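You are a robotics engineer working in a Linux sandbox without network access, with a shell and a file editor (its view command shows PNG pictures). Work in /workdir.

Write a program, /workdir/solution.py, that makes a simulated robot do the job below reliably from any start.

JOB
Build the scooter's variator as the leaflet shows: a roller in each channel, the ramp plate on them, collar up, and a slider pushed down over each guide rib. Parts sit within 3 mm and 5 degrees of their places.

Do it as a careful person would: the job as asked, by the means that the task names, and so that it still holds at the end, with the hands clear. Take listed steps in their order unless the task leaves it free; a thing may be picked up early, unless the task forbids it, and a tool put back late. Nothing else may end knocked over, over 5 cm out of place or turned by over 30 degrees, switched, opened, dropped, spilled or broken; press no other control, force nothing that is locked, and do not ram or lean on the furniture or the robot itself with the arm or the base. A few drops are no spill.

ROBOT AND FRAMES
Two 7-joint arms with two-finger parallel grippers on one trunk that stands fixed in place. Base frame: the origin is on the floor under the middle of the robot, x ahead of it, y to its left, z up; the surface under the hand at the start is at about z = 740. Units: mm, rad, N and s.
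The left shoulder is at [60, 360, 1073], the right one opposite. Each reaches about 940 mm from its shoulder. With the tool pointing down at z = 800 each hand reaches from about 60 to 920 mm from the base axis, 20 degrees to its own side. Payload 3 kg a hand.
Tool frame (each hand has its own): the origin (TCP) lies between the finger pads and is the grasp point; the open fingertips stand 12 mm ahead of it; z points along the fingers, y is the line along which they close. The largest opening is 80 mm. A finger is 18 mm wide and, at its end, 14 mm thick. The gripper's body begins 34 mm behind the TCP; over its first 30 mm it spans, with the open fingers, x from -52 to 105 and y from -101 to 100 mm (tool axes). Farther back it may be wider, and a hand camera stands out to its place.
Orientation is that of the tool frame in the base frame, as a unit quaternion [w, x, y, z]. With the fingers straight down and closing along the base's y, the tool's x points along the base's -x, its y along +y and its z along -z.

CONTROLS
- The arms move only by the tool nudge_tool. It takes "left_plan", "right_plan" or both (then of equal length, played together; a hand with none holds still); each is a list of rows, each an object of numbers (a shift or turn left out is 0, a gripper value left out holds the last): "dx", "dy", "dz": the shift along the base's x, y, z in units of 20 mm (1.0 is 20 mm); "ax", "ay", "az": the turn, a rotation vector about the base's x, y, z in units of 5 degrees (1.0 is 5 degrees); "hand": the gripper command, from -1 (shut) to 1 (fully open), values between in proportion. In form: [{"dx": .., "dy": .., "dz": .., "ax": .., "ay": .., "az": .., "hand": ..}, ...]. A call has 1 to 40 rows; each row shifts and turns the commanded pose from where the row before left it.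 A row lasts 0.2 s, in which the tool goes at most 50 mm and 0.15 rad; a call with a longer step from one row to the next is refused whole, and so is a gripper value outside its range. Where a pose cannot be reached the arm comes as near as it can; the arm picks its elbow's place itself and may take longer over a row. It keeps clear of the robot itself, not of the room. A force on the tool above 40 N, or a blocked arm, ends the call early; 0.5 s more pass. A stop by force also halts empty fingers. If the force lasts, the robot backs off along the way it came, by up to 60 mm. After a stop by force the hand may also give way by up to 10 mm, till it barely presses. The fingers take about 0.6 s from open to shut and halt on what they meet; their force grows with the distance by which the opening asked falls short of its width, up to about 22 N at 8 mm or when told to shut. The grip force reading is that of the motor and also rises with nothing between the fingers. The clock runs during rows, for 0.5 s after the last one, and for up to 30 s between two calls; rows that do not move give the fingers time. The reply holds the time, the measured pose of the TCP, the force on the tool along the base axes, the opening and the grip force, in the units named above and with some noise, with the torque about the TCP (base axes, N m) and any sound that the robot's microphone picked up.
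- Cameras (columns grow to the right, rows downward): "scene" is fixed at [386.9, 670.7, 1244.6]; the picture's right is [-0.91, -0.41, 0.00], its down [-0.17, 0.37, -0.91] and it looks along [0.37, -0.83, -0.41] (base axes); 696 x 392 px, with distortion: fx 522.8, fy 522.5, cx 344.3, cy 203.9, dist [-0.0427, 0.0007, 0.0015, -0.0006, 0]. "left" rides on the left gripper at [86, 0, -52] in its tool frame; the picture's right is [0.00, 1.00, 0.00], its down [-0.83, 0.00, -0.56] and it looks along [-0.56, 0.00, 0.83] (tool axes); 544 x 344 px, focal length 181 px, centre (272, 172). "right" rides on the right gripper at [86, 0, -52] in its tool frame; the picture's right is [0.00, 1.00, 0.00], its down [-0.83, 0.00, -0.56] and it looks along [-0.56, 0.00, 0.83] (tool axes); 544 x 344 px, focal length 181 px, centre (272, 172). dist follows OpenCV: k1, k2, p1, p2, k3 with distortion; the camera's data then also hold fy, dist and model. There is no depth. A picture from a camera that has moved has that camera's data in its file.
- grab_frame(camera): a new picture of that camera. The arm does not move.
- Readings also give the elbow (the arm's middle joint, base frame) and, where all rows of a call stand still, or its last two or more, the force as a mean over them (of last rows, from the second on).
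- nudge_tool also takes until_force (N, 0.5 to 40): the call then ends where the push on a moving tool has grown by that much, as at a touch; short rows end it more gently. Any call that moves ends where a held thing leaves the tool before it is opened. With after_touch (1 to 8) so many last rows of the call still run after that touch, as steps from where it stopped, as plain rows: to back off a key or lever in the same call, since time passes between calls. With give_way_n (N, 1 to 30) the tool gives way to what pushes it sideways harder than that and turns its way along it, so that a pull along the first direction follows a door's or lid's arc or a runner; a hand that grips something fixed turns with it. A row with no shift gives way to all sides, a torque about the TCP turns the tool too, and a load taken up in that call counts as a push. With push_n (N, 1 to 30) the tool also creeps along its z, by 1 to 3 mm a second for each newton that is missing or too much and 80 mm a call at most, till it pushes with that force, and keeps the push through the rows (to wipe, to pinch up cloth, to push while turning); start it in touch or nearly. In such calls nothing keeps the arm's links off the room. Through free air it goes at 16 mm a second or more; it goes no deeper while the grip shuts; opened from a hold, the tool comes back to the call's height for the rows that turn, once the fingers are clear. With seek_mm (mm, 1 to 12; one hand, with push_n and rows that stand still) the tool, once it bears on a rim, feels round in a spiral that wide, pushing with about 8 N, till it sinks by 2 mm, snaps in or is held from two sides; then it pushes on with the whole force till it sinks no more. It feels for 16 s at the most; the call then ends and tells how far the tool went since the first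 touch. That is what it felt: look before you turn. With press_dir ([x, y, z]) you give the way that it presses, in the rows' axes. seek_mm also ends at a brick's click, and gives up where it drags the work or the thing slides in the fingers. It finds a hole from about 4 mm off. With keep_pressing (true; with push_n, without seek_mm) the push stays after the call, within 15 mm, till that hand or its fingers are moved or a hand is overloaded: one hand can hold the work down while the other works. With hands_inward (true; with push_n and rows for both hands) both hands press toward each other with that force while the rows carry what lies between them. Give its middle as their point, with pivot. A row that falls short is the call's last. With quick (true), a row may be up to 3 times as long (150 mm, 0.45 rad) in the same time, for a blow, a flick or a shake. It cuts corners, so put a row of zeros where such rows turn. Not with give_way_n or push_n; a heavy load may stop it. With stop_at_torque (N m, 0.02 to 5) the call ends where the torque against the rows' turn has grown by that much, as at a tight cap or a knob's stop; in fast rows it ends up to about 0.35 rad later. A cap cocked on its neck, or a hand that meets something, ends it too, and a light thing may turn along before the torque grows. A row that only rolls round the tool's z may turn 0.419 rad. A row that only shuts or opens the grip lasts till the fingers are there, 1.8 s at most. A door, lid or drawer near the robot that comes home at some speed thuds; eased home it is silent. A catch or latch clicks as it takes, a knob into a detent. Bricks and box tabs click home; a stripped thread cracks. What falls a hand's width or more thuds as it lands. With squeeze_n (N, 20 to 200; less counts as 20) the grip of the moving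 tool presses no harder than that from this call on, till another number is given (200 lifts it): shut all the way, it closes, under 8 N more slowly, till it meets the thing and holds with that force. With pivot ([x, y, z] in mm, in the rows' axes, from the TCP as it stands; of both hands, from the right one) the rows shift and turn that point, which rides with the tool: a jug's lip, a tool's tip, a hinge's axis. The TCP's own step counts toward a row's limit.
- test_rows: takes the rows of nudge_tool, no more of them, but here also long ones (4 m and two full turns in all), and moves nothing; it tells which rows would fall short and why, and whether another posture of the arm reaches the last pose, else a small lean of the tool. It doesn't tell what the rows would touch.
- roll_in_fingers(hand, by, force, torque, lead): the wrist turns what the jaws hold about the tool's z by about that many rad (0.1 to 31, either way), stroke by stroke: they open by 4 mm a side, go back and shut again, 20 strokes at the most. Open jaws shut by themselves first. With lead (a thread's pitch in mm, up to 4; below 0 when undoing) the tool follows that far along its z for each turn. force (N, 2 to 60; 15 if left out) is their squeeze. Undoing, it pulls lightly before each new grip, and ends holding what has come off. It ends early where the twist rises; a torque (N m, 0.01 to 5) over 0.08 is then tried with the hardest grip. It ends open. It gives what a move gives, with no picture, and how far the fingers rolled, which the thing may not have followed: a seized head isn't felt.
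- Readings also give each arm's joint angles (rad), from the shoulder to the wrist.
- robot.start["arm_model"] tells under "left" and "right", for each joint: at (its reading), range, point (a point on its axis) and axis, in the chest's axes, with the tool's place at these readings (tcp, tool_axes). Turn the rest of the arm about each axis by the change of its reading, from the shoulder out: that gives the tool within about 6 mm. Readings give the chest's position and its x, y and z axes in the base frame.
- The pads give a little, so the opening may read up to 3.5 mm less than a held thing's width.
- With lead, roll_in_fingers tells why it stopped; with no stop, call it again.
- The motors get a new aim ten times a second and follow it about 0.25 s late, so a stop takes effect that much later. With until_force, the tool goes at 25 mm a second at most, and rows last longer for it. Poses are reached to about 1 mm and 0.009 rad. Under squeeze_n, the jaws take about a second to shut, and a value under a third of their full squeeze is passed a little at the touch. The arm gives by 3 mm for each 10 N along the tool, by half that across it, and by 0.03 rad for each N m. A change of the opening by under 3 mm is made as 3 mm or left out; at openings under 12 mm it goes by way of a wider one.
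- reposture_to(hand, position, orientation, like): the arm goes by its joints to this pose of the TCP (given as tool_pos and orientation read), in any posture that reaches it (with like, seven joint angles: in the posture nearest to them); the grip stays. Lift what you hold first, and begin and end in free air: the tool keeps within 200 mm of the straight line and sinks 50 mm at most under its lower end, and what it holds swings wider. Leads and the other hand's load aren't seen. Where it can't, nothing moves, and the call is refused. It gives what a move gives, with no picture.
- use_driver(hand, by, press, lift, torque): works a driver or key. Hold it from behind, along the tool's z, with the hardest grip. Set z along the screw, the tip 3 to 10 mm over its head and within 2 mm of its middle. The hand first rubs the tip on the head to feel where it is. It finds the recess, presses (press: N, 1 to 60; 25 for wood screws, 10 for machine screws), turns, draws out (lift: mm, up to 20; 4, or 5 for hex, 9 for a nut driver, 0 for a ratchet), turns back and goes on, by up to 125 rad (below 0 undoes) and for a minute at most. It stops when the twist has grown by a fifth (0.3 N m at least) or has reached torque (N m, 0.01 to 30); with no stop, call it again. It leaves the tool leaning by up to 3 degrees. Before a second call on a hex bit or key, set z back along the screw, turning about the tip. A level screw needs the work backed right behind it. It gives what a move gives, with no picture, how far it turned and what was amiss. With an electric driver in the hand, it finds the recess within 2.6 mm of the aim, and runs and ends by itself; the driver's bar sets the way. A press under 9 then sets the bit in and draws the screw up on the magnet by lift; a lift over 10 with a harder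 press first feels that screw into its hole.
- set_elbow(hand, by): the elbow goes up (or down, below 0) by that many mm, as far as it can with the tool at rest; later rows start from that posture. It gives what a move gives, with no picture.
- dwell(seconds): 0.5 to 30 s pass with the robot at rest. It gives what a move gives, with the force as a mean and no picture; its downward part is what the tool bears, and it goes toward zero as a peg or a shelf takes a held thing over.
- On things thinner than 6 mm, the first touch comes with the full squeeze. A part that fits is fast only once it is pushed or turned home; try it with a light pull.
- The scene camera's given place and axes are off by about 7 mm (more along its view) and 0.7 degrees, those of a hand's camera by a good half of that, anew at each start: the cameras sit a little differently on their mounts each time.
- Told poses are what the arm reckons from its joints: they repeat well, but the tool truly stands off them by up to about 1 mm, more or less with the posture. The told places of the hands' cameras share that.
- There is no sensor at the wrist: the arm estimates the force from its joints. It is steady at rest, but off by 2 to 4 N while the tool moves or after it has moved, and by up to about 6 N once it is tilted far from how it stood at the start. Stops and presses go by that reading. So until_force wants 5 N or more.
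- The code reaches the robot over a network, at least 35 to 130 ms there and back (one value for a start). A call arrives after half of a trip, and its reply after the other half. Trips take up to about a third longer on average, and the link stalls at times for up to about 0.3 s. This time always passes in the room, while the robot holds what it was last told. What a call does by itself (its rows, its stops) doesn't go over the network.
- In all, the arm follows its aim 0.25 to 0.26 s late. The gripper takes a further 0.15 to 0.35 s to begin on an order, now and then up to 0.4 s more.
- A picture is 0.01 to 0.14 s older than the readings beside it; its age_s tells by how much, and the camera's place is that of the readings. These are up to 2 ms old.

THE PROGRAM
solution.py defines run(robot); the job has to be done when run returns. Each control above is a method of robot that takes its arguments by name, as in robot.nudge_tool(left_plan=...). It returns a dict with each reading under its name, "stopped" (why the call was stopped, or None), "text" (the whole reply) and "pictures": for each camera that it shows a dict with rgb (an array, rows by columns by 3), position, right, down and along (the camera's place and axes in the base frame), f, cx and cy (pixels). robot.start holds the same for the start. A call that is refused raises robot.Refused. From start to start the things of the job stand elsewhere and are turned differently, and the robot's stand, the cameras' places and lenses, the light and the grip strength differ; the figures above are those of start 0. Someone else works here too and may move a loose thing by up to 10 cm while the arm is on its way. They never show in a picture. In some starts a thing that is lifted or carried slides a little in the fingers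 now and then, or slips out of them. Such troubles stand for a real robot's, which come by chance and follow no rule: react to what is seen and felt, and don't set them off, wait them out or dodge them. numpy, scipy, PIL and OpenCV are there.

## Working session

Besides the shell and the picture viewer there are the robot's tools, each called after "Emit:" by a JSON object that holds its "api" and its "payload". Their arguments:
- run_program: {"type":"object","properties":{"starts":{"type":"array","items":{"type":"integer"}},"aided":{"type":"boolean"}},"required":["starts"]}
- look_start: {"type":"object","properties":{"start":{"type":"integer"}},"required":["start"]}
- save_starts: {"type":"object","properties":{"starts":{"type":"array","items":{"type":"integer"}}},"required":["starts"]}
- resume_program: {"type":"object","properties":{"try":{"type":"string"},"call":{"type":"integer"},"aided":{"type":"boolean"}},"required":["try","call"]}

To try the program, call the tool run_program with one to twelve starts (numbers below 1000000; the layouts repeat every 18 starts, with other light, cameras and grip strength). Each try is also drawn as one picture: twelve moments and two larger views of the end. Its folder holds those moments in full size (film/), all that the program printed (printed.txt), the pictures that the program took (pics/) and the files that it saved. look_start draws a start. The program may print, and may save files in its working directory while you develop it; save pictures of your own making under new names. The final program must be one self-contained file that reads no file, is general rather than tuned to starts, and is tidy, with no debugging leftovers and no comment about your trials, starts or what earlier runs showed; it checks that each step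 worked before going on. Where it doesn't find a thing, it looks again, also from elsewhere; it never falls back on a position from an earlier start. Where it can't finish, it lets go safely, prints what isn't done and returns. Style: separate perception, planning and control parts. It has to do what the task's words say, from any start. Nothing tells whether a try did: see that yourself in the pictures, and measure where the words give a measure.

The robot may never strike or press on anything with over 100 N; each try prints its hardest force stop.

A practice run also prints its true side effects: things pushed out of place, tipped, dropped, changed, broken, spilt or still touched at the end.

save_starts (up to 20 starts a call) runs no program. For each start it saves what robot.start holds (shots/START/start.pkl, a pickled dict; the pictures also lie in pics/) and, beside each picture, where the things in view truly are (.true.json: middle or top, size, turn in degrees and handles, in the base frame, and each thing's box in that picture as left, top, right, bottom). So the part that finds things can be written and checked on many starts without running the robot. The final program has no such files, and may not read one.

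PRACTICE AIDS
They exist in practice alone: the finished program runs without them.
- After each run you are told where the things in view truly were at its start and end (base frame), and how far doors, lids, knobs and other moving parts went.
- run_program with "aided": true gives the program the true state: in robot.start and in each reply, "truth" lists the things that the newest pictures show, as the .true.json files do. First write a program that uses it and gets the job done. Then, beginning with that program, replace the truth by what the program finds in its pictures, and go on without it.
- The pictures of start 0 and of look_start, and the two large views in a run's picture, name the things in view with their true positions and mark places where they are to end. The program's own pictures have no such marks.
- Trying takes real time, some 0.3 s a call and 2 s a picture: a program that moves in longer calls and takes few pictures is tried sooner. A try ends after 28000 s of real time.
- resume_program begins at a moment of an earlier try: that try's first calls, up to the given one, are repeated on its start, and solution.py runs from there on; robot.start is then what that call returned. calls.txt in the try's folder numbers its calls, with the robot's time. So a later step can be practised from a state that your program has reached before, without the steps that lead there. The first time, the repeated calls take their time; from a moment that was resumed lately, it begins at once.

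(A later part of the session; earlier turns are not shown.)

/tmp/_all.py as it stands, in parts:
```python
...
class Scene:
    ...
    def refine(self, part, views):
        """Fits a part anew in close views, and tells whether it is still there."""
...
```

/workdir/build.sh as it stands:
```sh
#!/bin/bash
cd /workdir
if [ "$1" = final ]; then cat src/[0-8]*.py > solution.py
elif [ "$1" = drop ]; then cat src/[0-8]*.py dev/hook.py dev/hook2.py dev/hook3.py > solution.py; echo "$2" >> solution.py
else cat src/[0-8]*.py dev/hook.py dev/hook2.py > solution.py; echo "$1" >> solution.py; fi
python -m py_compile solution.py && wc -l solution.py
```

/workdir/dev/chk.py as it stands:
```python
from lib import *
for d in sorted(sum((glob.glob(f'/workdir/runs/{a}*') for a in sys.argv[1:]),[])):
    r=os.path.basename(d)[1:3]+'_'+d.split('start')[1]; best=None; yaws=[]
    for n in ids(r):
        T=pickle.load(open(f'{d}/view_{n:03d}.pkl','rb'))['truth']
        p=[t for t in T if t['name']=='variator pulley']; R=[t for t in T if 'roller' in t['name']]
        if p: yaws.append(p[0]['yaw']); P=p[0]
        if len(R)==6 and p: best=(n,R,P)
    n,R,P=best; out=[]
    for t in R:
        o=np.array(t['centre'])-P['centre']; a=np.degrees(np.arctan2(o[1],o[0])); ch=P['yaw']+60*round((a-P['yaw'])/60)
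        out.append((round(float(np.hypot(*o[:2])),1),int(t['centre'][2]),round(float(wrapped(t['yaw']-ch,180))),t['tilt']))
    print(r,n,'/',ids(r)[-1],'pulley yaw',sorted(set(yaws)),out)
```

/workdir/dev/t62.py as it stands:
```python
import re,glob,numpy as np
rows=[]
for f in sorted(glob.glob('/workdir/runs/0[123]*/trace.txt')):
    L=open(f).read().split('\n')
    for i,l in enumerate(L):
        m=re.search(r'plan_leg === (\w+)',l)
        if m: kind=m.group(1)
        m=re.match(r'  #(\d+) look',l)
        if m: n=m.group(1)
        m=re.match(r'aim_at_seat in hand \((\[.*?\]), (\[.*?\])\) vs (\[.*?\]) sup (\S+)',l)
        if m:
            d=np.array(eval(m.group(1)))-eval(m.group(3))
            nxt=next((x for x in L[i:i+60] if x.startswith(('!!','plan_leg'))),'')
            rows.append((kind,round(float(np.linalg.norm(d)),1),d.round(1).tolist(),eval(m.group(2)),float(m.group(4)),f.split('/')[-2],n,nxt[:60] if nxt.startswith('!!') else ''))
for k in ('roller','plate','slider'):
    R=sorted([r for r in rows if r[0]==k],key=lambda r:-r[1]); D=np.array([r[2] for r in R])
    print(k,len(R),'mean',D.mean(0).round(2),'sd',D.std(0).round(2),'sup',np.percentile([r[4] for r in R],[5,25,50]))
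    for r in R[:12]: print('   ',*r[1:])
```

```bash
cd /workdir/dev; cat >> t62.py <<'E'
print()
for k in ('roller','plate','slider'):
    R=sorted([r for r in rows if r[0]==k],key=lambda r:-abs(np.dot(r[2],[.61,0,.79])))
    print(k,np.std([np.dot(r[2],[.61,0,.79]) for r in R]))
    for r in R[:10]: print('   ',round(np.dot(r[2],[.61,0,.79]),1),*r[2:])
E
python t62.py | sed -n '/^$/,$p'; grep -h "left the tool" ../runs/0*/trace.txt | grep "^  #" | cut -c1-130
```

```text
roller 0.46066731488135776
    2.2 [2.0, -0.1, 1.2] [-0.5, -0.0, -0.1] 0.51 020_start3 749 !! assemble no roller is to be had
    1.6 [-0.7, 0.2, 2.6] [1.1, 0.0, -0.6] 0.7 031_start27 191 
    -1.5 [-1.5, 0.1, -0.8] [0.4, -0.0, -0.1] 0.33 016_start0 94 
    1.4 [-0.9, -0.1, 2.5] [-0.5, 0.0, 0.3] 0.62 031_start27 135 
    -1.2 [-2.7, 0.0, 0.6] [0.3, 0.0, -0.6] 0.53 018_start3 220 
    -1.2 [-0.1, -0.2, -1.4] [-1.3, -0.1, -1.8] 0.64 031_start19 126 
    -1.0 [-2.5, 0.0, 0.7] [-0.2, 0.0, 0.2] 0.82 030_start7 157 
    1.0 [1.2, 0.1, 0.3] [0.5, -0.0, 0.1] 0.84 030_start17 182 
    -1.0 [-0.4, -0.1, -0.9] [-0.1, -0.0, -0.2] 0.82 030_start17 114 
    -0.9 [-0.2, 0.1, -1.0] [1.1, 0.0, 1.0] 0.71 031_start22 184 
plate 0.11297364023713563
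    -0.3 [-0.3, -0.0, -0.1] [0.2, -0.4, -0.1] 0.63 022_start28 217 
    -0.2 [-0.2, 0.0, -0.1] [0.3, -0.0, 0.2] 0.75 030_start17 233 
    0.2 [-0.2, 0.0, 0.4] [-0.1, 0.2, -0.2] 0.59 029_start17 285 
    0.2 [-0.1, -0.0, 0.3] [-0.4, -0.4, 0.1] 0.75 030_start13 355 
    -0.2 [0.0, 0.1, -0.2] [-0.2, 0.2, -0.3] 0.7 031_start19 211 
    -0.2 [0.0, 0.0, -0.2] [0.1, 0.1, 0.3] 0.8 031_start27 215 
    0.1 [0.6, -0.1, -0.3] [-0.2, -0.0, 0.0] 0.67 029_start7 266 
    -0.1 [0.2, -0.0, -0.3] [0.4, -0.2, 0.3] 0.75 031_start32 260 
    -0.1 [-0.3, 0.1, 0.1] [-0.5, 0.0, -0.2] 0.6 016_start0 262 
    -0.1 [-0.4, 0.1, 0.2] [0.1, 0.1, 0.1] 0.69 021_start3 316 
slider 0.34933056392212397
    -1.4 [1.3, 0.3, -2.8] [0.6, 0.3, 0.5] 0.29 022_start29 249 
    -1.2 [0.6, 0.1, -2.0] [0.9, -1.8, 0.8] 0.46 022_start28 267 
    -1.2 [0.0, 0.0, -1.5] [-0.1, 1.1, -0.1] 0.78 029_start8 406 !! assemble the slider does not sit in its place
    1.2 [-0.3, 0.0, 1.7] [0.3, 1.6, 1.7] 0.75 031_start30 256 
    -1.0 [-0.1, -0.1, -1.2] [-0.3, -0.2, -0.3] 0.7 030_start17 344 
    -1.0 [0.5, 0.1, -1.6] [0.2, 1.0, -0.8] 0.76 031_start22 260 
    -0.9 [-0.6, 0.2, -0.7] [-0.1, 1.0, 1.2] 0.55 031_start19 238 
    -0.9 [-0.2, 0.0, -1.0] [-0.2, -0.8, -0.3] 0.57 024_start28 199 
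    -0.9 [-0.5, 0.2, -0.7] [0.4, -0.1, 0.4] 0.62 031_start27 377 
    -0.8 [1.5, 0.1, -2.2] [-0.2, -0.9, -0.1] 0.67 031_start24 315 
  #86 t164.9 l n19 d[-13.1, -163.4, 34.1]   -> [785.1, -48.1, 852.5] F[3.1, 0.8, -2.4] gap 0.0 14.9 stopped in row 14 (left hand):
  #171 t307.1 l n16 d[-48.4, -131.9, 46.1]   -> [761.6, -4.2, 844.3] F[1.5, -0.4, -2.2] gap 0.0 15.9 stopped in row 12 (left hand)
  #403 t786.8 r n11 d[171.7, -5.2, 67.9]   -> [691.7, -13.8, 842.5] F[0.6, 0.4, 1.9] gap 0.0 17.8 stopped in row 7 (right hand): t
  #93 t165.3 l n9 d[-30.1, -115.3, 57.0]   -> [782.9, -16.2, 855.7] F[0.8, 2.6, -1.4] gap 0.0 22.9 stopped in row 7 (left hand): t
  #168 t672.9 l n21 d[-12.4, -156.9, 55.6]   -> [791.7, 64.4, 854.2] F[1.6, -0.7, -1.0] gap 0.0 21.2 stopped in row 10 (left hand)
  #314 t598.9 l n5 d[-0.2, 0.7, -19.5]  {'until_force': 10} -> [670.0, 9.3, 800.0] F[-0.9, 1.2, -1.3] gap 0.0 30.0 stopped in row 
  #354 t671.8 r n28 d[172.1, -73.7, 67.7]   -> [690.7, -42.5, 838.5] F[0.5, -2.0, 0.3] gap 0.0 30.1 j3 0.5 stopped in row 14 (righ
  #93 t174.2 l n35 d[-13.5, -112.1, 48.1]   -> [777.4, 8.2, 799.0] F[-0.2, -0.7, 0.7] gap 0.0 18.5 j3 0.7 stopped in row 5 (left h
  #295 t577.8 r n24 d[-35.2, 164.7, 72.3]   -> [793.4, -219.9, 828.8] F[0.2, 0.3, 1.4] gap 0.0 18.1 j3 -0.1 stopped in row 9 (righ
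  #386 t756.1 r n24 d[170.3, -71.8, 67.5]   -> [675.6, -35.3, 800.4] F[-3.1, 0.7, 0.0] gap 0.0 23.7 j3 0.1 stopped in row 9 (right
  #179 t341.5 l n16 d[-49.9, -191.3, 47.8]   -> [762.0, 13.7, 843.4] F[0.9, 0.1, 0.0] gap 0.0 22.6 j3 0.3 stopped in row 12 (left 
  #336 t646.2 r n24 d[173.6, 232.1, 67.5]   -> [690.2, -218.4, 791.6] F[-1.1, 1.0, 1.0] gap 0.0 21.8 j3 0.3 stopped in row 11 (rig
  #381 t748.9 r n20 d[126.3, 171.9, 67.7]   -> [691.8, -217.2, 793.2] F[-1.2, 0.7, 1.7] gap 0.0 22.1 j3 0.6 stopped in row 6 (righ
  #269 t518.1 r n22 d[170.9, 223.7, 67.9]   -> [744.6, -89.3, 808.2] F[-0.2, -1.3, 1.1] gap 0.0 32.4 j3 0.7 stopped in row 15 (rig
```

```bash
cd /workdir; ./build.sh pass; df -h /workdir | tail -1; du -sh runs
```

```text
2091 solution.py
/dev/vda        252G  3.6G   78G   5% /
2.2G	runs
```

Emit:
{"api": "run_program", "payload": {"starts": [36,39,41,44,46,47,49,52,53,56,60,61], "aided": true}}

```text
start 36: the program ran to its end; ended at 1540 s after 708 calls; force stops 1, the hardest at 40 N; side effects: none; picture: runs/032_start36/film.png
truly, at the start (base frame, mm): roller weight middle [799.0, 155.0, 768.0], turned -90.0 degrees; roller weight middle [799.0, 100.0, 768.0], turned -90.0 degrees; roller weight middle [799.0, 45.0, 768.0], turned -90.0 degrees; roller weight middle [719.0, 155.0, 768.0], turned -90.0 degrees; roller weight middle [719.0, 100.0, 768.0], turned -90.0 degrees; roller weight middle [719.0, 45.0, 768.0], turned -90.0 degrees; ramp plate middle [804.0, -215.0, 771.0], turned -50.0 degrees; guide slider middle [762.0, 84.0, 762.0], turned 179.0 degrees; guide slider middle [860.0, -117.0, 762.0], turned 4.0 degrees; guide slider middle [620.0, -4.0, 762.0], turned -111.0 degrees; variator pulley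 middle [769.0, -50.0, 799.0], turned -90.0 degrees
truly, at the end (base frame, mm): ramp plate middle [767.0, -51.0, 814.0], turned -102.0 degrees; guide slider middle [778.0, -87.0, 810.0], turned -72.0 degrees; guide slider middle [792.0, -23.0, 810.0], turned 48.0 degrees; guide slider middle [730.0, -43.0, 810.0], turned 167.0 degrees
Setback: the roller slipped out of the fingers.
Setback: the slider is no longer where it was.
Setback: the fingers did not get hold of the slider.
Setback: the fingers did not get hold of the slider.
Setback: the fingers did not get hold of the slider.
Setback: the fingers did not get hold of the slider.
The variator is built.
calls 708 real 1475 cpu 291

start 39: the program ran to its end; ended at 591 s after 312 calls; force stops 0; side effects: none; picture: runs/032_start39/film.png
truly, at the start (base frame, mm): roller weight middle [799.0, 155.0, 768.0], turned -90.0 degrees; roller weight middle [799.0, 100.0, 768.0], turned -90.0 degrees; roller weight middle [799.0, 45.0, 768.0], turned -90.0 degrees; roller weight middle [719.0, 155.0, 768.0], turned -90.0 degrees; roller weight middle [719.0, 100.0, 768.0], turned -90.0 degrees; roller weight middle [719.0, 45.0, 768.0], turned -90.0 degrees; ramp plate middle [804.0, -215.0, 771.0], turned -50.0 degrees; guide slider middle [870.0, 110.0, 762.0], turned 136.0 degrees; guide slider middle [713.0, -123.0, 762.0], turned -83.0 degrees; guide slider middle [615.0, -167.0, 762.0], turned -24.0 degrees; variator pulley middle [769.0, -50.0, 799.0], turned -90.0 degrees
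truly, at the end (base frame, mm): ramp plate middle [769.0, -50.0, 814.0], turned -91.0 degrees; guide slider middle [731.0, -50.0, 810.0], turned 180.0 degrees; guide slider middle [787.0, -82.0, 810.0], turned -60.0 degrees; guide slider middle [789.0, -17.0, 810.0], turned 60.0 degrees
The variator is built.
calls 312 real 641 cpu 73

start 41: the program ran to its end; ended at 640 s after 344 calls; force stops 0; side effects: none; picture: runs/032_start41/film.png
truly, at the start (base frame, mm): roller weight middle [799.0, 255.0, 768.0], turned -90.0 degrees; roller weight middle [799.0, 200.0, 768.0], turned -90.0 degrees; roller weight middle [799.0, 145.0, 768.0], turned -90.0 degrees; roller weight middle [719.0, 255.0, 768.0], turned -90.0 degrees; roller weight middle [719.0, 200.0, 768.0], turned -90.0 degrees; roller weight middle [719.0, 145.0, 768.0], turned -90.0 degrees; ramp plate middle [804.0, -115.0, 771.0], turned -50.0 degrees; guide slider middle [618.0, -189.0, 762.0], turned 178.0 degrees; guide slider middle [636.0, 212.0, 762.0], turned 104.0 degrees; guide slider middle [760.0, -248.0, 746.0], turned 123.0 degrees; variator pulley middle [769.0, 50.0, 799.0], turned -90.0 degrees; variator board middle [744.0, 50.0, 780.0], turned -90.0 degrees
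truly, at the end (base frame, mm): ramp plate middle [769.0, 50.0, 814.0], turned -90.0 degrees; guide slider middle [731.0, 50.0, 810.0], turned 179.0 degrees; guide slider middle [788.0, 83.0, 810.0], turned 60.0 degrees; guide slider middle [788.0, 16.0, 810.0], turned -60.0 degrees
The variator is built.
calls 344 real 692 cpu 84

start 44: the program ran to its end; ended at 664 s after 350 calls; force stops 0; side effects: none; picture: runs/032_start44/film.png
truly, at the start (base frame, mm): roller weight middle [799.0, 55.0, 768.0], turned -90.0 degrees; roller weight middle [799.0, 0.0, 768.0], turned -90.0 degrees; roller weight middle [799.0, -55.0, 768.0], turned -90.0 degrees; roller weight middle [719.0, 55.0, 768.0], turned -90.0 degrees; roller weight middle [719.0, 0.0, 768.0], turned -90.0 degrees; roller weight middle [719.0, -55.0, 768.0], turned -90.0 degrees; ramp plate middle [804.0, -315.0, 771.0], turned -50.0 degrees; guide slider middle [564.0, -408.0, 748.0], turned 108.0 degrees; guide slider middle [710.0, -410.0, 762.0], turned -64.0 degrees; guide slider middle [670.0, -24.0, 762.0], turned 154.0 degrees; variator pulley middle [769.0, -150.0, 799.0], turned -90.0 degrees; variator board middle [744.0, -150.0, 780.0], turned -90.0 degrees
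truly, at the end (base frame, mm): roller weight middle [747.0, -137.0, 798.0], turned 150.0 degrees; ramp plate middle [769.0, -150.0, 814.0], turned 30.0 degrees; guide slider middle [788.0, -116.0, 810.0], turned 60.0 degrees; guide slider middle [730.0, -150.0, 810.0], turned -180.0 degrees; guide slider middle [788.0, -183.0, 810.0], turned -60.0 degrees
The variator is built.
calls 350 real 734 cpu 85

start 46: the program ran to its end; ended at 625 s after 325 calls; force stops 0; side effects: none; picture: runs/032_start46/film.png
truly, at the start (base frame, mm): roller weight middle [799.0, 205.0, 768.0], turned -90.0 degrees; roller weight middle [799.0, 150.0, 768.0], turned -90.0 degrees; roller weight middle [799.0, 95.0, 768.0], turned -90.0 degrees; roller weight middle [719.0, 205.0, 768.0], turned -90.0 degrees; roller weight middle [719.0, 150.0, 768.0], turned -90.0 degrees; roller weight middle [719.0, 95.0, 768.0], turned -90.0 degrees; ramp plate middle [804.0, -165.0, 771.0], turned -50.0 degrees; guide slider middle [765.0, 73.0, 762.0], turned -124.0 degrees; guide slider middle [667.0, -119.0, 762.0], turned -172.0 degrees; guide slider middle [887.0, -46.0, 762.0], turned -33.0 degrees; variator pulley middle [769.0, 0.0, 799.0], turned -90.0 degrees; variator board middle [744.0, 0.0, 780.0], turned -90.0 degrees
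truly, at the end (base frame, mm): ramp plate middle [769.0, 0.0, 814.0], turned -91.0 degrees; guide slider middle [788.0, -34.0, 810.0], turned -61.0 degrees; guide slider middle [731.0, 0.0, 810.0], turned 178.0 degrees; guide slider middle [789.0, 32.0, 810.0], turned 61.0 degrees
The variator is built.
calls 325 real 676 cpu 78

start 47: the program ran to its end; ended at 874 s after 424 calls; force stops 0; side effects: none; picture: runs/032_start47/film.png
truly, at the start (base frame, mm): roller weight middle [799.0, 155.0, 768.0], turned -90.0 degrees; roller weight middle [799.0, 100.0, 768.0], turned -90.0 degrees; roller weight middle [799.0, 45.0, 768.0], turned -90.0 degrees; roller weight middle [719.0, 155.0, 768.0], turned -90.0 degrees; roller weight middle [719.0, 100.0, 768.0], turned -90.0 degrees; roller weight middle [719.0, 45.0, 768.0], turned -90.0 degrees; ramp plate middle [804.0, -215.0, 771.0], turned -50.0 degrees; guide slider middle [628.0, -40.0, 762.0], turned 155.0 degrees; guide slider middle [860.0, -20.0, 762.0], turned -97.0 degrees; guide slider middle [639.0, -173.0, 762.0], turned -102.0 degrees; variator pulley middle [769.0, -50.0, 799.0], turned -90.0 degrees; variator board middle [744.0, -50.0, 780.0], turned -90.0 degrees
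truly, at the end (base frame, mm): ramp plate middle [769.0, -50.0, 814.0], turned 30.0 degrees; guide slider middle [731.0, -50.0, 810.0], turned -179.0 degrees; guide slider middle [788.0, -16.0, 810.0], turned 60.0 degrees; guide slider middle [788.0, -82.0, 810.0], turned -60.0 degrees
Setback: the fingers did not get hold of the slider.
The variator is built.
calls 424 real 850 cpu 118

start 49: the program ran to its end; ended at 1114 s after 550 calls; force stops 0; side effects: none; picture: runs/032_start49/film.png
truly, at the start (base frame, mm): roller weight middle [799.0, 105.0, 768.0], turned -90.0 degrees; roller weight middle [799.0, 50.0, 768.0], turned -90.0 degrees; roller weight middle [799.0, -5.0, 768.0], turned -90.0 degrees; roller weight middle [719.0, 105.0, 768.0], turned -90.0 degrees; roller weight middle [719.0, 50.0, 768.0], turned -90.0 degrees; roller weight middle [719.0, -5.0, 768.0], turned -90.0 degrees; ramp plate middle [804.0, -265.0, 771.0], turned -50.0 degrees; guide slider middle [622.0, 21.0, 762.0], turned -105.0 degrees; guide slider middle [631.0, -74.0, 762.0], turned 100.0 degrees; guide slider middle [909.0, -231.0, 746.0], turned -135.0 degrees; variator pulley middle [769.0, -100.0, 799.0], turned -90.0 degrees; variator board middle [744.0, -100.0, 780.0], turned -90.0 degrees
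truly, at the end (base frame, mm): ramp plate middle [770.0, -100.0, 814.0], turned -91.0 degrees; guide slider middle [732.0, -101.0, 810.0], turned 180.0 degrees; guide slider middle [789.0, -133.0, 810.0], turned -60.0 degrees; guide slider middle [789.0, -67.0, 810.0], turned 61.0 degrees
Setback: the roller slipped out of the fingers.
Setback: the plate is stuck.
Setback: the slider did not go down its rib.
The variator is built.
calls 550 real 1072 cpu 136

start 52: the program ran to its end; ended at 858 s after 416 calls; force stops 0; side effects: none; picture: runs/032_start52/film.png
truly, at the start (base frame, mm): roller weight middle [799.0, 255.0, 768.0], turned -90.0 degrees; roller weight middle [799.0, 200.0, 768.0], turned -90.0 degrees; roller weight middle [799.0, 145.0, 768.0], turned -90.0 degrees; roller weight middle [719.0, 255.0, 768.0], turned -90.0 degrees; roller weight middle [719.0, 200.0, 768.0], turned -90.0 degrees; roller weight middle [719.0, 145.0, 768.0], turned -90.0 degrees; ramp plate middle [804.0, -115.0, 771.0], turned -50.0 degrees; guide slider middle [869.0, 42.0, 762.0], turned -125.0 degrees; guide slider middle [825.0, -207.0, 762.0], turned 69.0 degrees; guide slider middle [599.0, -55.0, 762.0], turned -27.0 degrees; variator pulley middle [769.0, 50.0, 799.0], turned -90.0 degrees; variator board middle [744.0, 50.0, 780.0], turned -90.0 degrees
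truly, at the end (base frame, mm): ramp plate middle [769.0, 50.0, 814.0], turned -90.0 degrees; guide slider middle [788.0, 17.0, 810.0], turned -60.0 degrees; guide slider middle [731.0, 49.0, 810.0], turned -180.0 degrees; guide slider middle [787.0, 84.0, 810.0], turned 61.0 degrees
Setback: the fingers did not get hold of the slider.
The variator is built.
calls 416 real 835 cpu 113

start 53: the program ran to its end; ended at 901 s after 468 calls; force stops 0; side effects: none; picture: runs/032_start53/film.png
truly, at the start (base frame, mm): roller weight middle [799.0, 155.0, 768.0], turned -90.0 degrees; roller weight middle [799.0, 100.0, 768.0], turned -90.0 degrees; roller weight middle [799.0, 45.0, 768.0], turned -90.0 degrees; roller weight middle [719.0, 155.0, 768.0], turned -90.0 degrees; roller weight middle [719.0, 100.0, 768.0], turned -90.0 degrees; roller weight middle [719.0, 45.0, 768.0], turned -90.0 degrees; ramp plate middle [804.0, -215.0, 771.0], turned -50.0 degrees; guide slider middle [601.0, -79.0, 762.0], turned 143.0 degrees; guide slider middle [639.0, -17.0, 762.0], turned 66.0 degrees; guide slider middle [586.0, 21.0, 748.0], turned 176.0 degrees; variator pulley middle [769.0, -50.0, 799.0], turned -90.0 degrees; variator board middle [744.0, -50.0, 780.0], turned -90.0 degrees
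truly, at the end (base frame, mm): ramp plate middle [769.0, -50.0, 814.0], turned -90.0 degrees; guide slider middle [731.0, -50.0, 810.0], turned 179.0 degrees; guide slider middle [788.0, -83.0, 810.0], turned -61.0 degrees; guide slider middle [789.0, -17.0, 810.0], turned 61.0 degrees
Setback: the roller slipped out of the fingers.
Setback: the plate slipped out of the fingers.
The variator is built.
calls 468 real 912 cpu 114

start 56: the program ran to its end; ended at 625 s after 316 calls; force stops 0; side effects: none; picture: runs/032_start56/film.png
truly, at the start (base frame, mm): roller weight middle [799.0, 155.0, 768.0], turned -90.0 degrees; roller weight middle [799.0, 100.0, 768.0], turned -90.0 degrees; roller weight middle [799.0, 45.0, 768.0], turned -90.0 degrees; roller weight middle [719.0, 155.0, 768.0], turned -90.0 degrees; roller weight middle [719.0, 100.0, 768.0], turned -90.0 degrees; roller weight middle [719.0, 45.0, 768.0], turned -90.0 degrees; ramp plate middle [804.0, -215.0, 771.0], turned -50.0 degrees; guide slider middle [799.0, -318.0, 762.0], turned -16.0 degrees; guide slider middle [760.0, 112.0, 762.0], turned -16.0 degrees; guide slider middle [659.0, -213.0, 762.0], turned -144.0 degrees; variator pulley middle [769.0, -50.0, 799.0], turned -90.0 degrees; variator board middle [744.0, -50.0, 780.0], turned -90.0 degrees
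truly, at the end (base frame, mm): ramp plate middle [769.0, -50.0, 814.0], turned 30.0 degrees; guide slider middle [788.0, -17.0, 810.0], turned 60.0 degrees; guide slider middle [731.0, -50.0, 810.0], turned -180.0 degrees; guide slider middle [788.0, -83.0, 810.0], turned -60.0 degrees
The variator is built.
calls 316 real 694 cpu 79

start 60: the program ran to its end; ended at 612 s after 316 calls; force stops 0; side effects: none; picture: runs/032_start60/film.png
truly, at the start (base frame, mm): roller weight middle [799.0, 155.0, 768.0], turned -90.0 degrees; roller weight middle [799.0, 100.0, 768.0], turned -90.0 degrees; roller weight middle [799.0, 45.0, 768.0], turned -90.0 degrees; roller weight middle [719.0, 155.0, 768.0], turned -90.0 degrees; roller weight middle [719.0, 100.0, 768.0], turned -90.0 degrees; roller weight middle [719.0, 45.0, 768.0], turned -90.0 degrees; ramp plate middle [804.0, -215.0, 771.0], turned -50.0 degrees; guide slider middle [691.0, -53.0, 762.0], turned 130.0 degrees; guide slider middle [621.0, 117.0, 762.0], turned -10.0 degrees; guide slider middle [619.0, -312.0, 762.0], turned -130.0 degrees; variator pulley middle [769.0, -50.0, 799.0], turned -90.0 degrees; variator board middle [744.0, -50.0, 780.0], turned -90.0 degrees
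truly, at the end (base frame, mm): roller weight middle [769.0, -23.0, 798.0], turned -89.0 degrees; roller weight middle [792.0, -63.0, 798.0], turned -30.0 degrees; roller weight middle [747.0, -64.0, 798.0], turned -149.0 degrees; roller weight middle [769.0, -76.0, 798.0], turned -89.0 degrees; roller weight middle [746.0, -37.0, 798.0], turned -29.0 degrees; roller weight middle [791.0, -37.0, 798.0], turned -150.0 degrees; ramp plate middle [769.0, -50.0, 814.0], turned 30.0 degrees; guide slider middle [730.0, -50.0, 810.0], turned -180.0 degrees; guide slider middle [788.0, -16.0, 810.0], turned 61.0 degrees; guide slider middle [788.0, -82.0, 810.0], turned -60.0 degrees
The variator is built.
calls 316 real 620 cpu 71

start 61: the program ran to its end; ended at 771 s after 380 calls; force stops 0; side effects: none; picture: runs/032_start61/film.png
truly, at the start (base frame, mm): roller weight middle [799.0, 155.0, 768.0], turned -90.0 degrees; roller weight middle [799.0, 100.0, 768.0], turned -90.0 degrees; roller weight middle [799.0, 45.0, 768.0], turned -90.0 degrees; roller weight middle [719.0, 155.0, 768.0], turned -90.0 degrees; roller weight middle [719.0, 100.0, 768.0], turned -90.0 degrees; roller weight middle [719.0, 45.0, 768.0], turned -90.0 degrees; ramp plate middle [804.0, -215.0, 771.0], turned -50.0 degrees; guide slider middle [630.0, -305.0, 762.0], turned -102.0 degrees; guide slider middle [890.0, -214.0, 762.0], turned -31.0 degrees; guide slider middle [575.0, -68.0, 746.0], turned -12.0 degrees; variator pulley middle [769.0, -50.0, 799.0], turned -90.0 degrees; variator board middle [744.0, -50.0, 780.0], turned -90.0 degrees
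truly, at the end (base frame, mm): ramp plate middle [769.0, -50.0, 814.0], turned -95.0 degrees; guide slider middle [730.0, -47.0, 810.0], turned 176.0 degrees; guide slider middle [784.0, -84.0, 810.0], turned -65.0 degrees; guide slider middle [790.0, -18.0, 810.0], turned 56.0 degrees
Setback: the fingers did not get hold of the slider.
The variator is built.
calls 380 real 764 cpu 96
```

```bash
cd /workdir; cd dev; timeout 300 python chk.py 032; cd ..; cat > dev/ev.sh <<'E'
#!/bin/bash
# events of one run
grep "^plan_leg\|^!!\|^refit_pulley\|^work_down\|stopped\|^find_fallen\|^confirm\|^grip\|^refine.*False" /workdir/runs/$1/trace.txt | sed 's/plan_leg === //; s/-0\.0/0/g; s/, 0\.0/, 0/g; s/aside 0 //; s/way \[[-0. ]*\]//; s/the force on the tool changed by as much as was asked//' | cut -c1-${2:-200}
E
chmod +x dev/ev.sh; dev/ev.sh 032_start36 | grep -v "^confirm True\|^grip"
```

```text
32_36 707 / 707 pulley yaw [-111.0, -107.0, -102.0, -101.0, -90.0] [(26.2, 798, 0, 90), (26.2, 798, 1, 90), (26.2, 798, 0, 90), (25.5, 798, 0, 90), (26.6, 798, 0, 90), (26.7, 798, 1, 90)]
32_39 311 / 311 pulley yaw [-90.0] [(26.4, 798, -1, 90), (25.6, 798, -2, 90), (26.0, 798, 0, 90), (26.0, 798, -1, 90), (26.4, 798, 2, 90), (26.4, 798, 0, 90)]
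32_41 342 / 342 pulley yaw [-90.0] [(25.1, 798, 0, 90), (25.9, 798, 0, 90), (26.4, 798, 0, 90), (26.0, 798, -1, 90), (26.1, 798, 0, 90), (25.0, 798, 0, 90)]
32_44 348 / 348 pulley yaw [-90.0, -89.0] [(25.6, 798, 0, 90), (26.0, 798, -2, 90), (27.0, 798, 1, 90), (26.4, 798, 0, 90), (26.4, 798, 0, 90), (26.4, 798, 0, 90)]
32_46 324 / 324 pulley yaw [-91.0, -90.0] [(26.9, 798, 0, 90), (26.4, 798, 1, 90), (26.4, 798, 0, 90), (26.0, 798, 0, 90), (25.6, 798, 1, 90), (27.0, 798, -2, 90)]
32_47 423 / 423 pulley yaw [-90.0, -89.0] [(26.0, 798, 0, 90), (26.4, 798, 2, 90), (26.0, 798, 1, 90), (26.1, 798, 1, 90), (26.4, 798, 1, 90), (25.6, 798, 1, 90)]
32_49 549 / 549 pulley yaw [-90.0] [(26.9, 798, -1, 90), (26.1, 798, 0, 90), (25.6, 798, 0, 90), (26.0, 798, 0, 90), (26.4, 798, -1, 90), (26.0, 798, 0, 90)]
32_52 415 / 415 pulley yaw [-90.0] [(26.4, 798, 1, 90), (27.0, 798, 0, 90), (26.0, 798, -1, 90), (25.6, 798, 0, 90), (25.6, 798, 0, 90), (27.3, 798, 0, 90)]
32_53 467 / 467 pulley yaw [-90.0] [(27.0, 798, 0, 90), (26.4, 798, 0, 90), (26.4, 798, 0, 90), (26.0, 798, 0, 90), (25.6, 798, 0, 90), (26.4, 798, 0, 90)]
32_56 315 / 315 pulley yaw [-90.0, -89.0] [(27.0, 798, 1, 90), (25.6, 798, -4, 90), (25.9, 798, 1, 90), (25.0, 798, 1, 90), (26.9, 798, 0, 90), (26.4, 798, -1, 90)]
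32_60 315 / 315 pulley yaw [-90.0] [(27.0, 798, 1, 90), (26.4, 798, 0, 90), (26.1, 798, 1, 90), (26.0, 798, 1, 90), (26.4, 798, 1, 90), (25.6, 798, 0, 90)]
32_61 379 / 379 pulley yaw [-95.0, -94.0, -90.0] [(25.8, 798, 1, 90), (25.5, 798, 0, 90), (26.4, 798, 0, 90), (26.6, 798, 0, 90), (26.1, 798, 0, 90), (26.1, 798, 1, 90)]
roller left w14 from ([798.8, 100.0, 768.0], [90.3, 0, 0]) seat 4 cost 8.9 lean 0->15 target [793. -64. 804.]  (3.2s)
refit_pulley True ([768.9, -49.9, 754.2], [60.0, 0, 0]) sup 0.60 
refit_pulley True ([768.8, -49.8, 753.8], [60.0, 0, 0]) sup 0.63 (3.1s)
roller right w14 from ([718.8, 155.1, 768.4], [91.9, 0, 0]) seat 3 cost 11.7 lean 25->0 target [769. -77. 805.]  (2.4s)
refit_pulley True ([768.7, -49.9, 754.0], [59.8, 0, 0]) sup 0.63 
roller left w14 from ([798.5, 45.0, 768.3], [89.2, 0, 0]) seat 2 cost 11.5 lean 5->-10 target [745. -64. 806.]  (2.1s)
refit_pulley True ([768.6, -49.6, 754.0], [60.0, 0, 0]) sup 0.51 (1.6s)
roller right w14 from ([718.7, 100.2, 768.5], [90.1, 0, 0]) seat 5 cost 10.6 lean 10->-0 target [792. -36. 805.]  
refit_pulley True ([768.8, -49.8, 754.1], [60.0, 0, 0]) sup 0.55 (1.5s)
roller right w14 from ([718.8, 45.3, 768.2], [90.3, 0, 0]) seat 0 cost 9.9 lean -0->-5 target [769. -22. 805.]  
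refit_pulley True ([768.6, -49.7, 754.1], [59.9, 0, 0]) sup 0.52 (1.7s)
roller left w14 from ([798.7, 155.1, 768.0], [88.3, 0, 0]) seat 1 cost 9.6 lean 0->5 target [745. -36. 805.]  
  #194 t359.1 l n16 d[-49.0, -186.9, 46.8]   -> [775.4, 72.6, 805.0] F[0.2, 0.9, 2.9] gap 0.0 31.2 j3 0.2 stopped in row 7 (left hand): the held thing left the tool 
!! aim_at_seat the roller slipped out of the fingers
!! assemble the roller slipped out of the fingers
refit_pulley True ([768.9, -49.4, 754.4], [60.0, 0, 0]) sup 0.62 (3.3s)
roller left w14 from ([783.2, 103.1, 763.1], [104.9, 0, 0]) seat 1 cost 11.0 lean 15->-5 target [745. -36. 805.]  
refit_pulley True ([768.8, -49.4, 754.0], [60.0, 0, 0]) sup 0.54 (1.5s)
refit_pulley True ([768.8, -49.2, 754.1], [60.0, 0, 0]) sup 0.64 (3.1s)
plate right w28 from ([803.5, -215.2, 763.8], [99.9, 0, 0]) seat 0 cost 4.9 lean -0->0 target [769. -49. 807.]  
refit_pulley True ([768.8, -49.6, 754.2], [60.0, 0, 0]) sup 0.57 
  #273 t529.2 r n13 d[0.0, 0, -8.0]  {'until_force': 6} -> [768.1, -50.9, 824.6] F[1.2, 0.4, 1.0] gap 26.8 41.3 j3 0.3 stopped in row 12 (right hand):  
work_down True [-0.2 -0.6 -0.3] 
refit_pulley True ([768.4, -49.7, 753.9], [60.0, 0, 0]) sup 0.64 (2.8s)
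slider right w17 from ([859.1, -117.3, 762.2], [4.2, 0, 0]) seat 2 cost 8.7 lean -15->-15 target [788. -83. 810.]  
confirm False ([859.1, -117.3, 762.2], [4.2, 0, 0]) sup 0.00 
!! assemble the slider is no longer where it was
refit_pulley True ([768.3, -49.7, 753.8], [60.0, 0, 0]) sup 0.63 (2.9s)
refine slider False ([859.1, -117.3, 762.2], [4.2, 0, 0]) (3.2s)
slider right w17 from ([620.4, -3.8, 762.7], [-111.3, 0, 0]) seat 1 cost 5.9 lean -0->-0 target [730. -50. 810.]  
refit_pulley True ([768.6, -50.1, 754.1], [59.7, 0, 0]) sup 0.73 (1.5s)
work_down True [-0.8 -0.2  0.2] 
slider left w12 from ([762.0, 83.9, 763.1], [178.8, 0, 0]) seat None cost 9.2 lean 0->-0 target [616. -10. 762.]  (11.9s)
  #367 t728.5 l n10 d[0.0, 0, -8.0]  {'until_force': 6} -> [615.7, -10.8, 770.4] F[-1.2, -0.7, 3.0] gap 11.4 41.0 j3 0.3 stopped in row 10 (left hand):  
slider right w17 from ([615.6, -11.0, 762.4], [-150.0, 0, 0]) seat 2 cost 5.1 lean 0->0 target [788. -83. 810.]  
refit_pulley True ([768.1, -48.7, 752.5], [60.1, 0, 0]) sup 0.59 (1.6s)
work_down True [ 0.4 -0.1  0.4] 
slider right w18 aside -29 from ([828.0, -24.9, 762.4], [-50.6, 0, 0]) seat None cost 23.1 lean 11->11 target [669. -10. 762.]  (8.5s)
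!! grip the fingers did not get hold of the slider
!! assemble the fingers did not get hold of the slider
refit_pulley True ([767.9, -50.4, 753.6], [40.8, 0, 0]) sup 0.55 (3.0s)
slider right w18 aside 12 from ([827.2, -25.3, 762.6], [-49.7, 0, 0]) seat None cost 21.9 lean 11->11 target [669. -10. 762.]  (8.1s)
!! grip the fingers did not get hold of the slider
!! assemble the fingers did not get hold of the slider
refit_pulley True ([766.3, -50.7, 753.5], [43.0, 0, 0]) sup 0.65 (3.2s)
slider right w18 aside 20 from ([826.0, -25.6, 762.7], [-50.3, 0, 0]) seat None cost 22.5 lean 11->11 target [669. -10. 762.]  (8.8s)
!! grip the fingers did not get hold of the slider
!! assemble the fingers did not get hold of the slider
refit_pulley True ([765.8, -51.1, 753.7], [48.8, 0, 0]) sup 0.62 (3.1s)
slider left w14 aside 3 from ([810.2, -3.0, 762.7], [125.9, 0, -180.0]) seat None cost 7.9 lean -2->-2 target [669.  30. 762.]  (14.5s)
slider left w14 aside -2 from ([818.8, -31.6, 761.7], [-2.9, 0, -90.0]) seat None cost 14.7 lean -49->-49 target [669.  70. 762.] way [ 1. 28. -0.] (14.3s)
!! grip the fingers did not get hold of the slider
!! assemble the fingers did not get hold of the slider
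refit_pulley True ([766.1, -51.1, 753.8], [47.9, 0, 0]) sup 0.68 (3.4s)
slider left w13 aside -1 from ([669.3, 27.5, 763.0], [126.2, 0, -180.0]) seat None cost 4.1 lean 0->0 target [668. -50. 762.]  (33.2s)
  #601 t1306.5 l n3 d[0.0, 0, 0] [0.0]  -> [668.6, 29.1, 775.2] F[-0.7, 2.7, 1.6] gap 9.4 40.9 j3 0.6 stopped in row 1 (left hand): the force on the tool passed its limit at 40 N (the readings are fro
slider left w12 from ([669.4, -51.4, 763.1], [125.5, 0, 180.0]) seat None cost 39.5 lean -38->53 target [616.  70. 762.]  (11.7s)
  #626 t1365.0 l n10 d[0.0, 0, -8.0]  {'until_force': 6} -> [609.7, 69.8, 769.8] F[-1.1, 2.1, 4.3] gap 11.4 40.8 j3 -0.6 stopped in row 10 (left hand):  
slider left w12 from ([614.8, 70.1, 762.7], [-91.7, 0, -90.0]) seat None cost 24.4 lean -37->53 target [616. -10. 762.]  (10.6s)
slider left w12 from ([615.6, -9.8, 762.7], [-90.1, 0, 0]) seat None cost 10.2 lean -0->-0 target [616. -10. 762.]  (10.9s)
slider right w17 from ([615.0, -10.3, 762.6], [30.6, 0, 0]) seat 0 cost 6.1 lean 8->8 target [792. -23. 810.]  
refit_pulley True ([766.2, -51.4, 753.7], [48.0, 0, 0]) sup 0.61 (1.7s)
work_down True [-0.5 -0.4 -0.4] 
refit_pulley True ([766.1, -51.4, 753.4], [47.7, 0, 0]) sup 0.64 (3.1s)
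refit_pulley True ([766.0, -51.4, 753.5], [47.7, 0, 0]) sup 0.65 (3.2s)
```

```bash
cd /workdir; ls; cat build.sh; wc -l src/*; ls dev
```

```text
__pycache__
build.sh
dev
pics
runs
shots
solution.py
src
start0
#!/bin/bash
cd /workdir
if [ "$1" = final ]; then cat src/[0-8]*.py > solution.py
elif [ "$1" = drop ]; then cat src/[0-8]*.py dev/hook.py dev/hook2.py dev/hook3.py > solution.py; echo "$2" >> solution.py
else cat src/[0-8]*.py dev/hook.py dev/hook2.py > solution.py; echo "$1" >> solution.py; fi
python -m py_compile solution.py && wc -l solution.py
    85 src/00_head.py
   253 src/10_shapes.py
   204 src/20_vision.py
   124 src/30_finding.py
   379 src/40_scene.py
   246 src/50_planning.py
   276 src/55_routes.py
   128 src/70_control.py
   302 src/80_job.py
  1997 total
ba.py
ba2.py
base.py
chk.py
e.py
e1.py
e10.py
e2.py
e3.py
e4.py
e5.py
e6.py
e7.py
e8.py
e9.py
efit.py
ev.sh
fitf.py
fitf2.py
fitp.py
fitp2.py
fitq.py
fits.py
geo.py
hook.py
hook2.py
hook3.py
lib.py
mont.py
pul.pkl
pul2.pkl
rect.py
sub.py
sum.sh
t.py
t10.py
t11.py
t12.py
t13.py
t14.py
t15.py
t16.py
t17.py
t18.py
t2.py
t20.py
t21.py
t22.py
t23.py
t24.py
t25.py
t26.py
t27.py
t28.py
t29.py
t3.py
t30.py
t31.py
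t32.py
t33.py
t34.py
t35.py
t36.py
t37.py
t38.py
t39.py
t4.py
t40.py
t41.py
t5.py
t50.py
t51.py
t52.py
t53.py
t54.py
t55.py
t56.py
t57.py
t58.py
t59.py
t6.py
t60.py
t61.py
t62.py
t7.py
t8.py
t9.py
tr.sh
v.py
```

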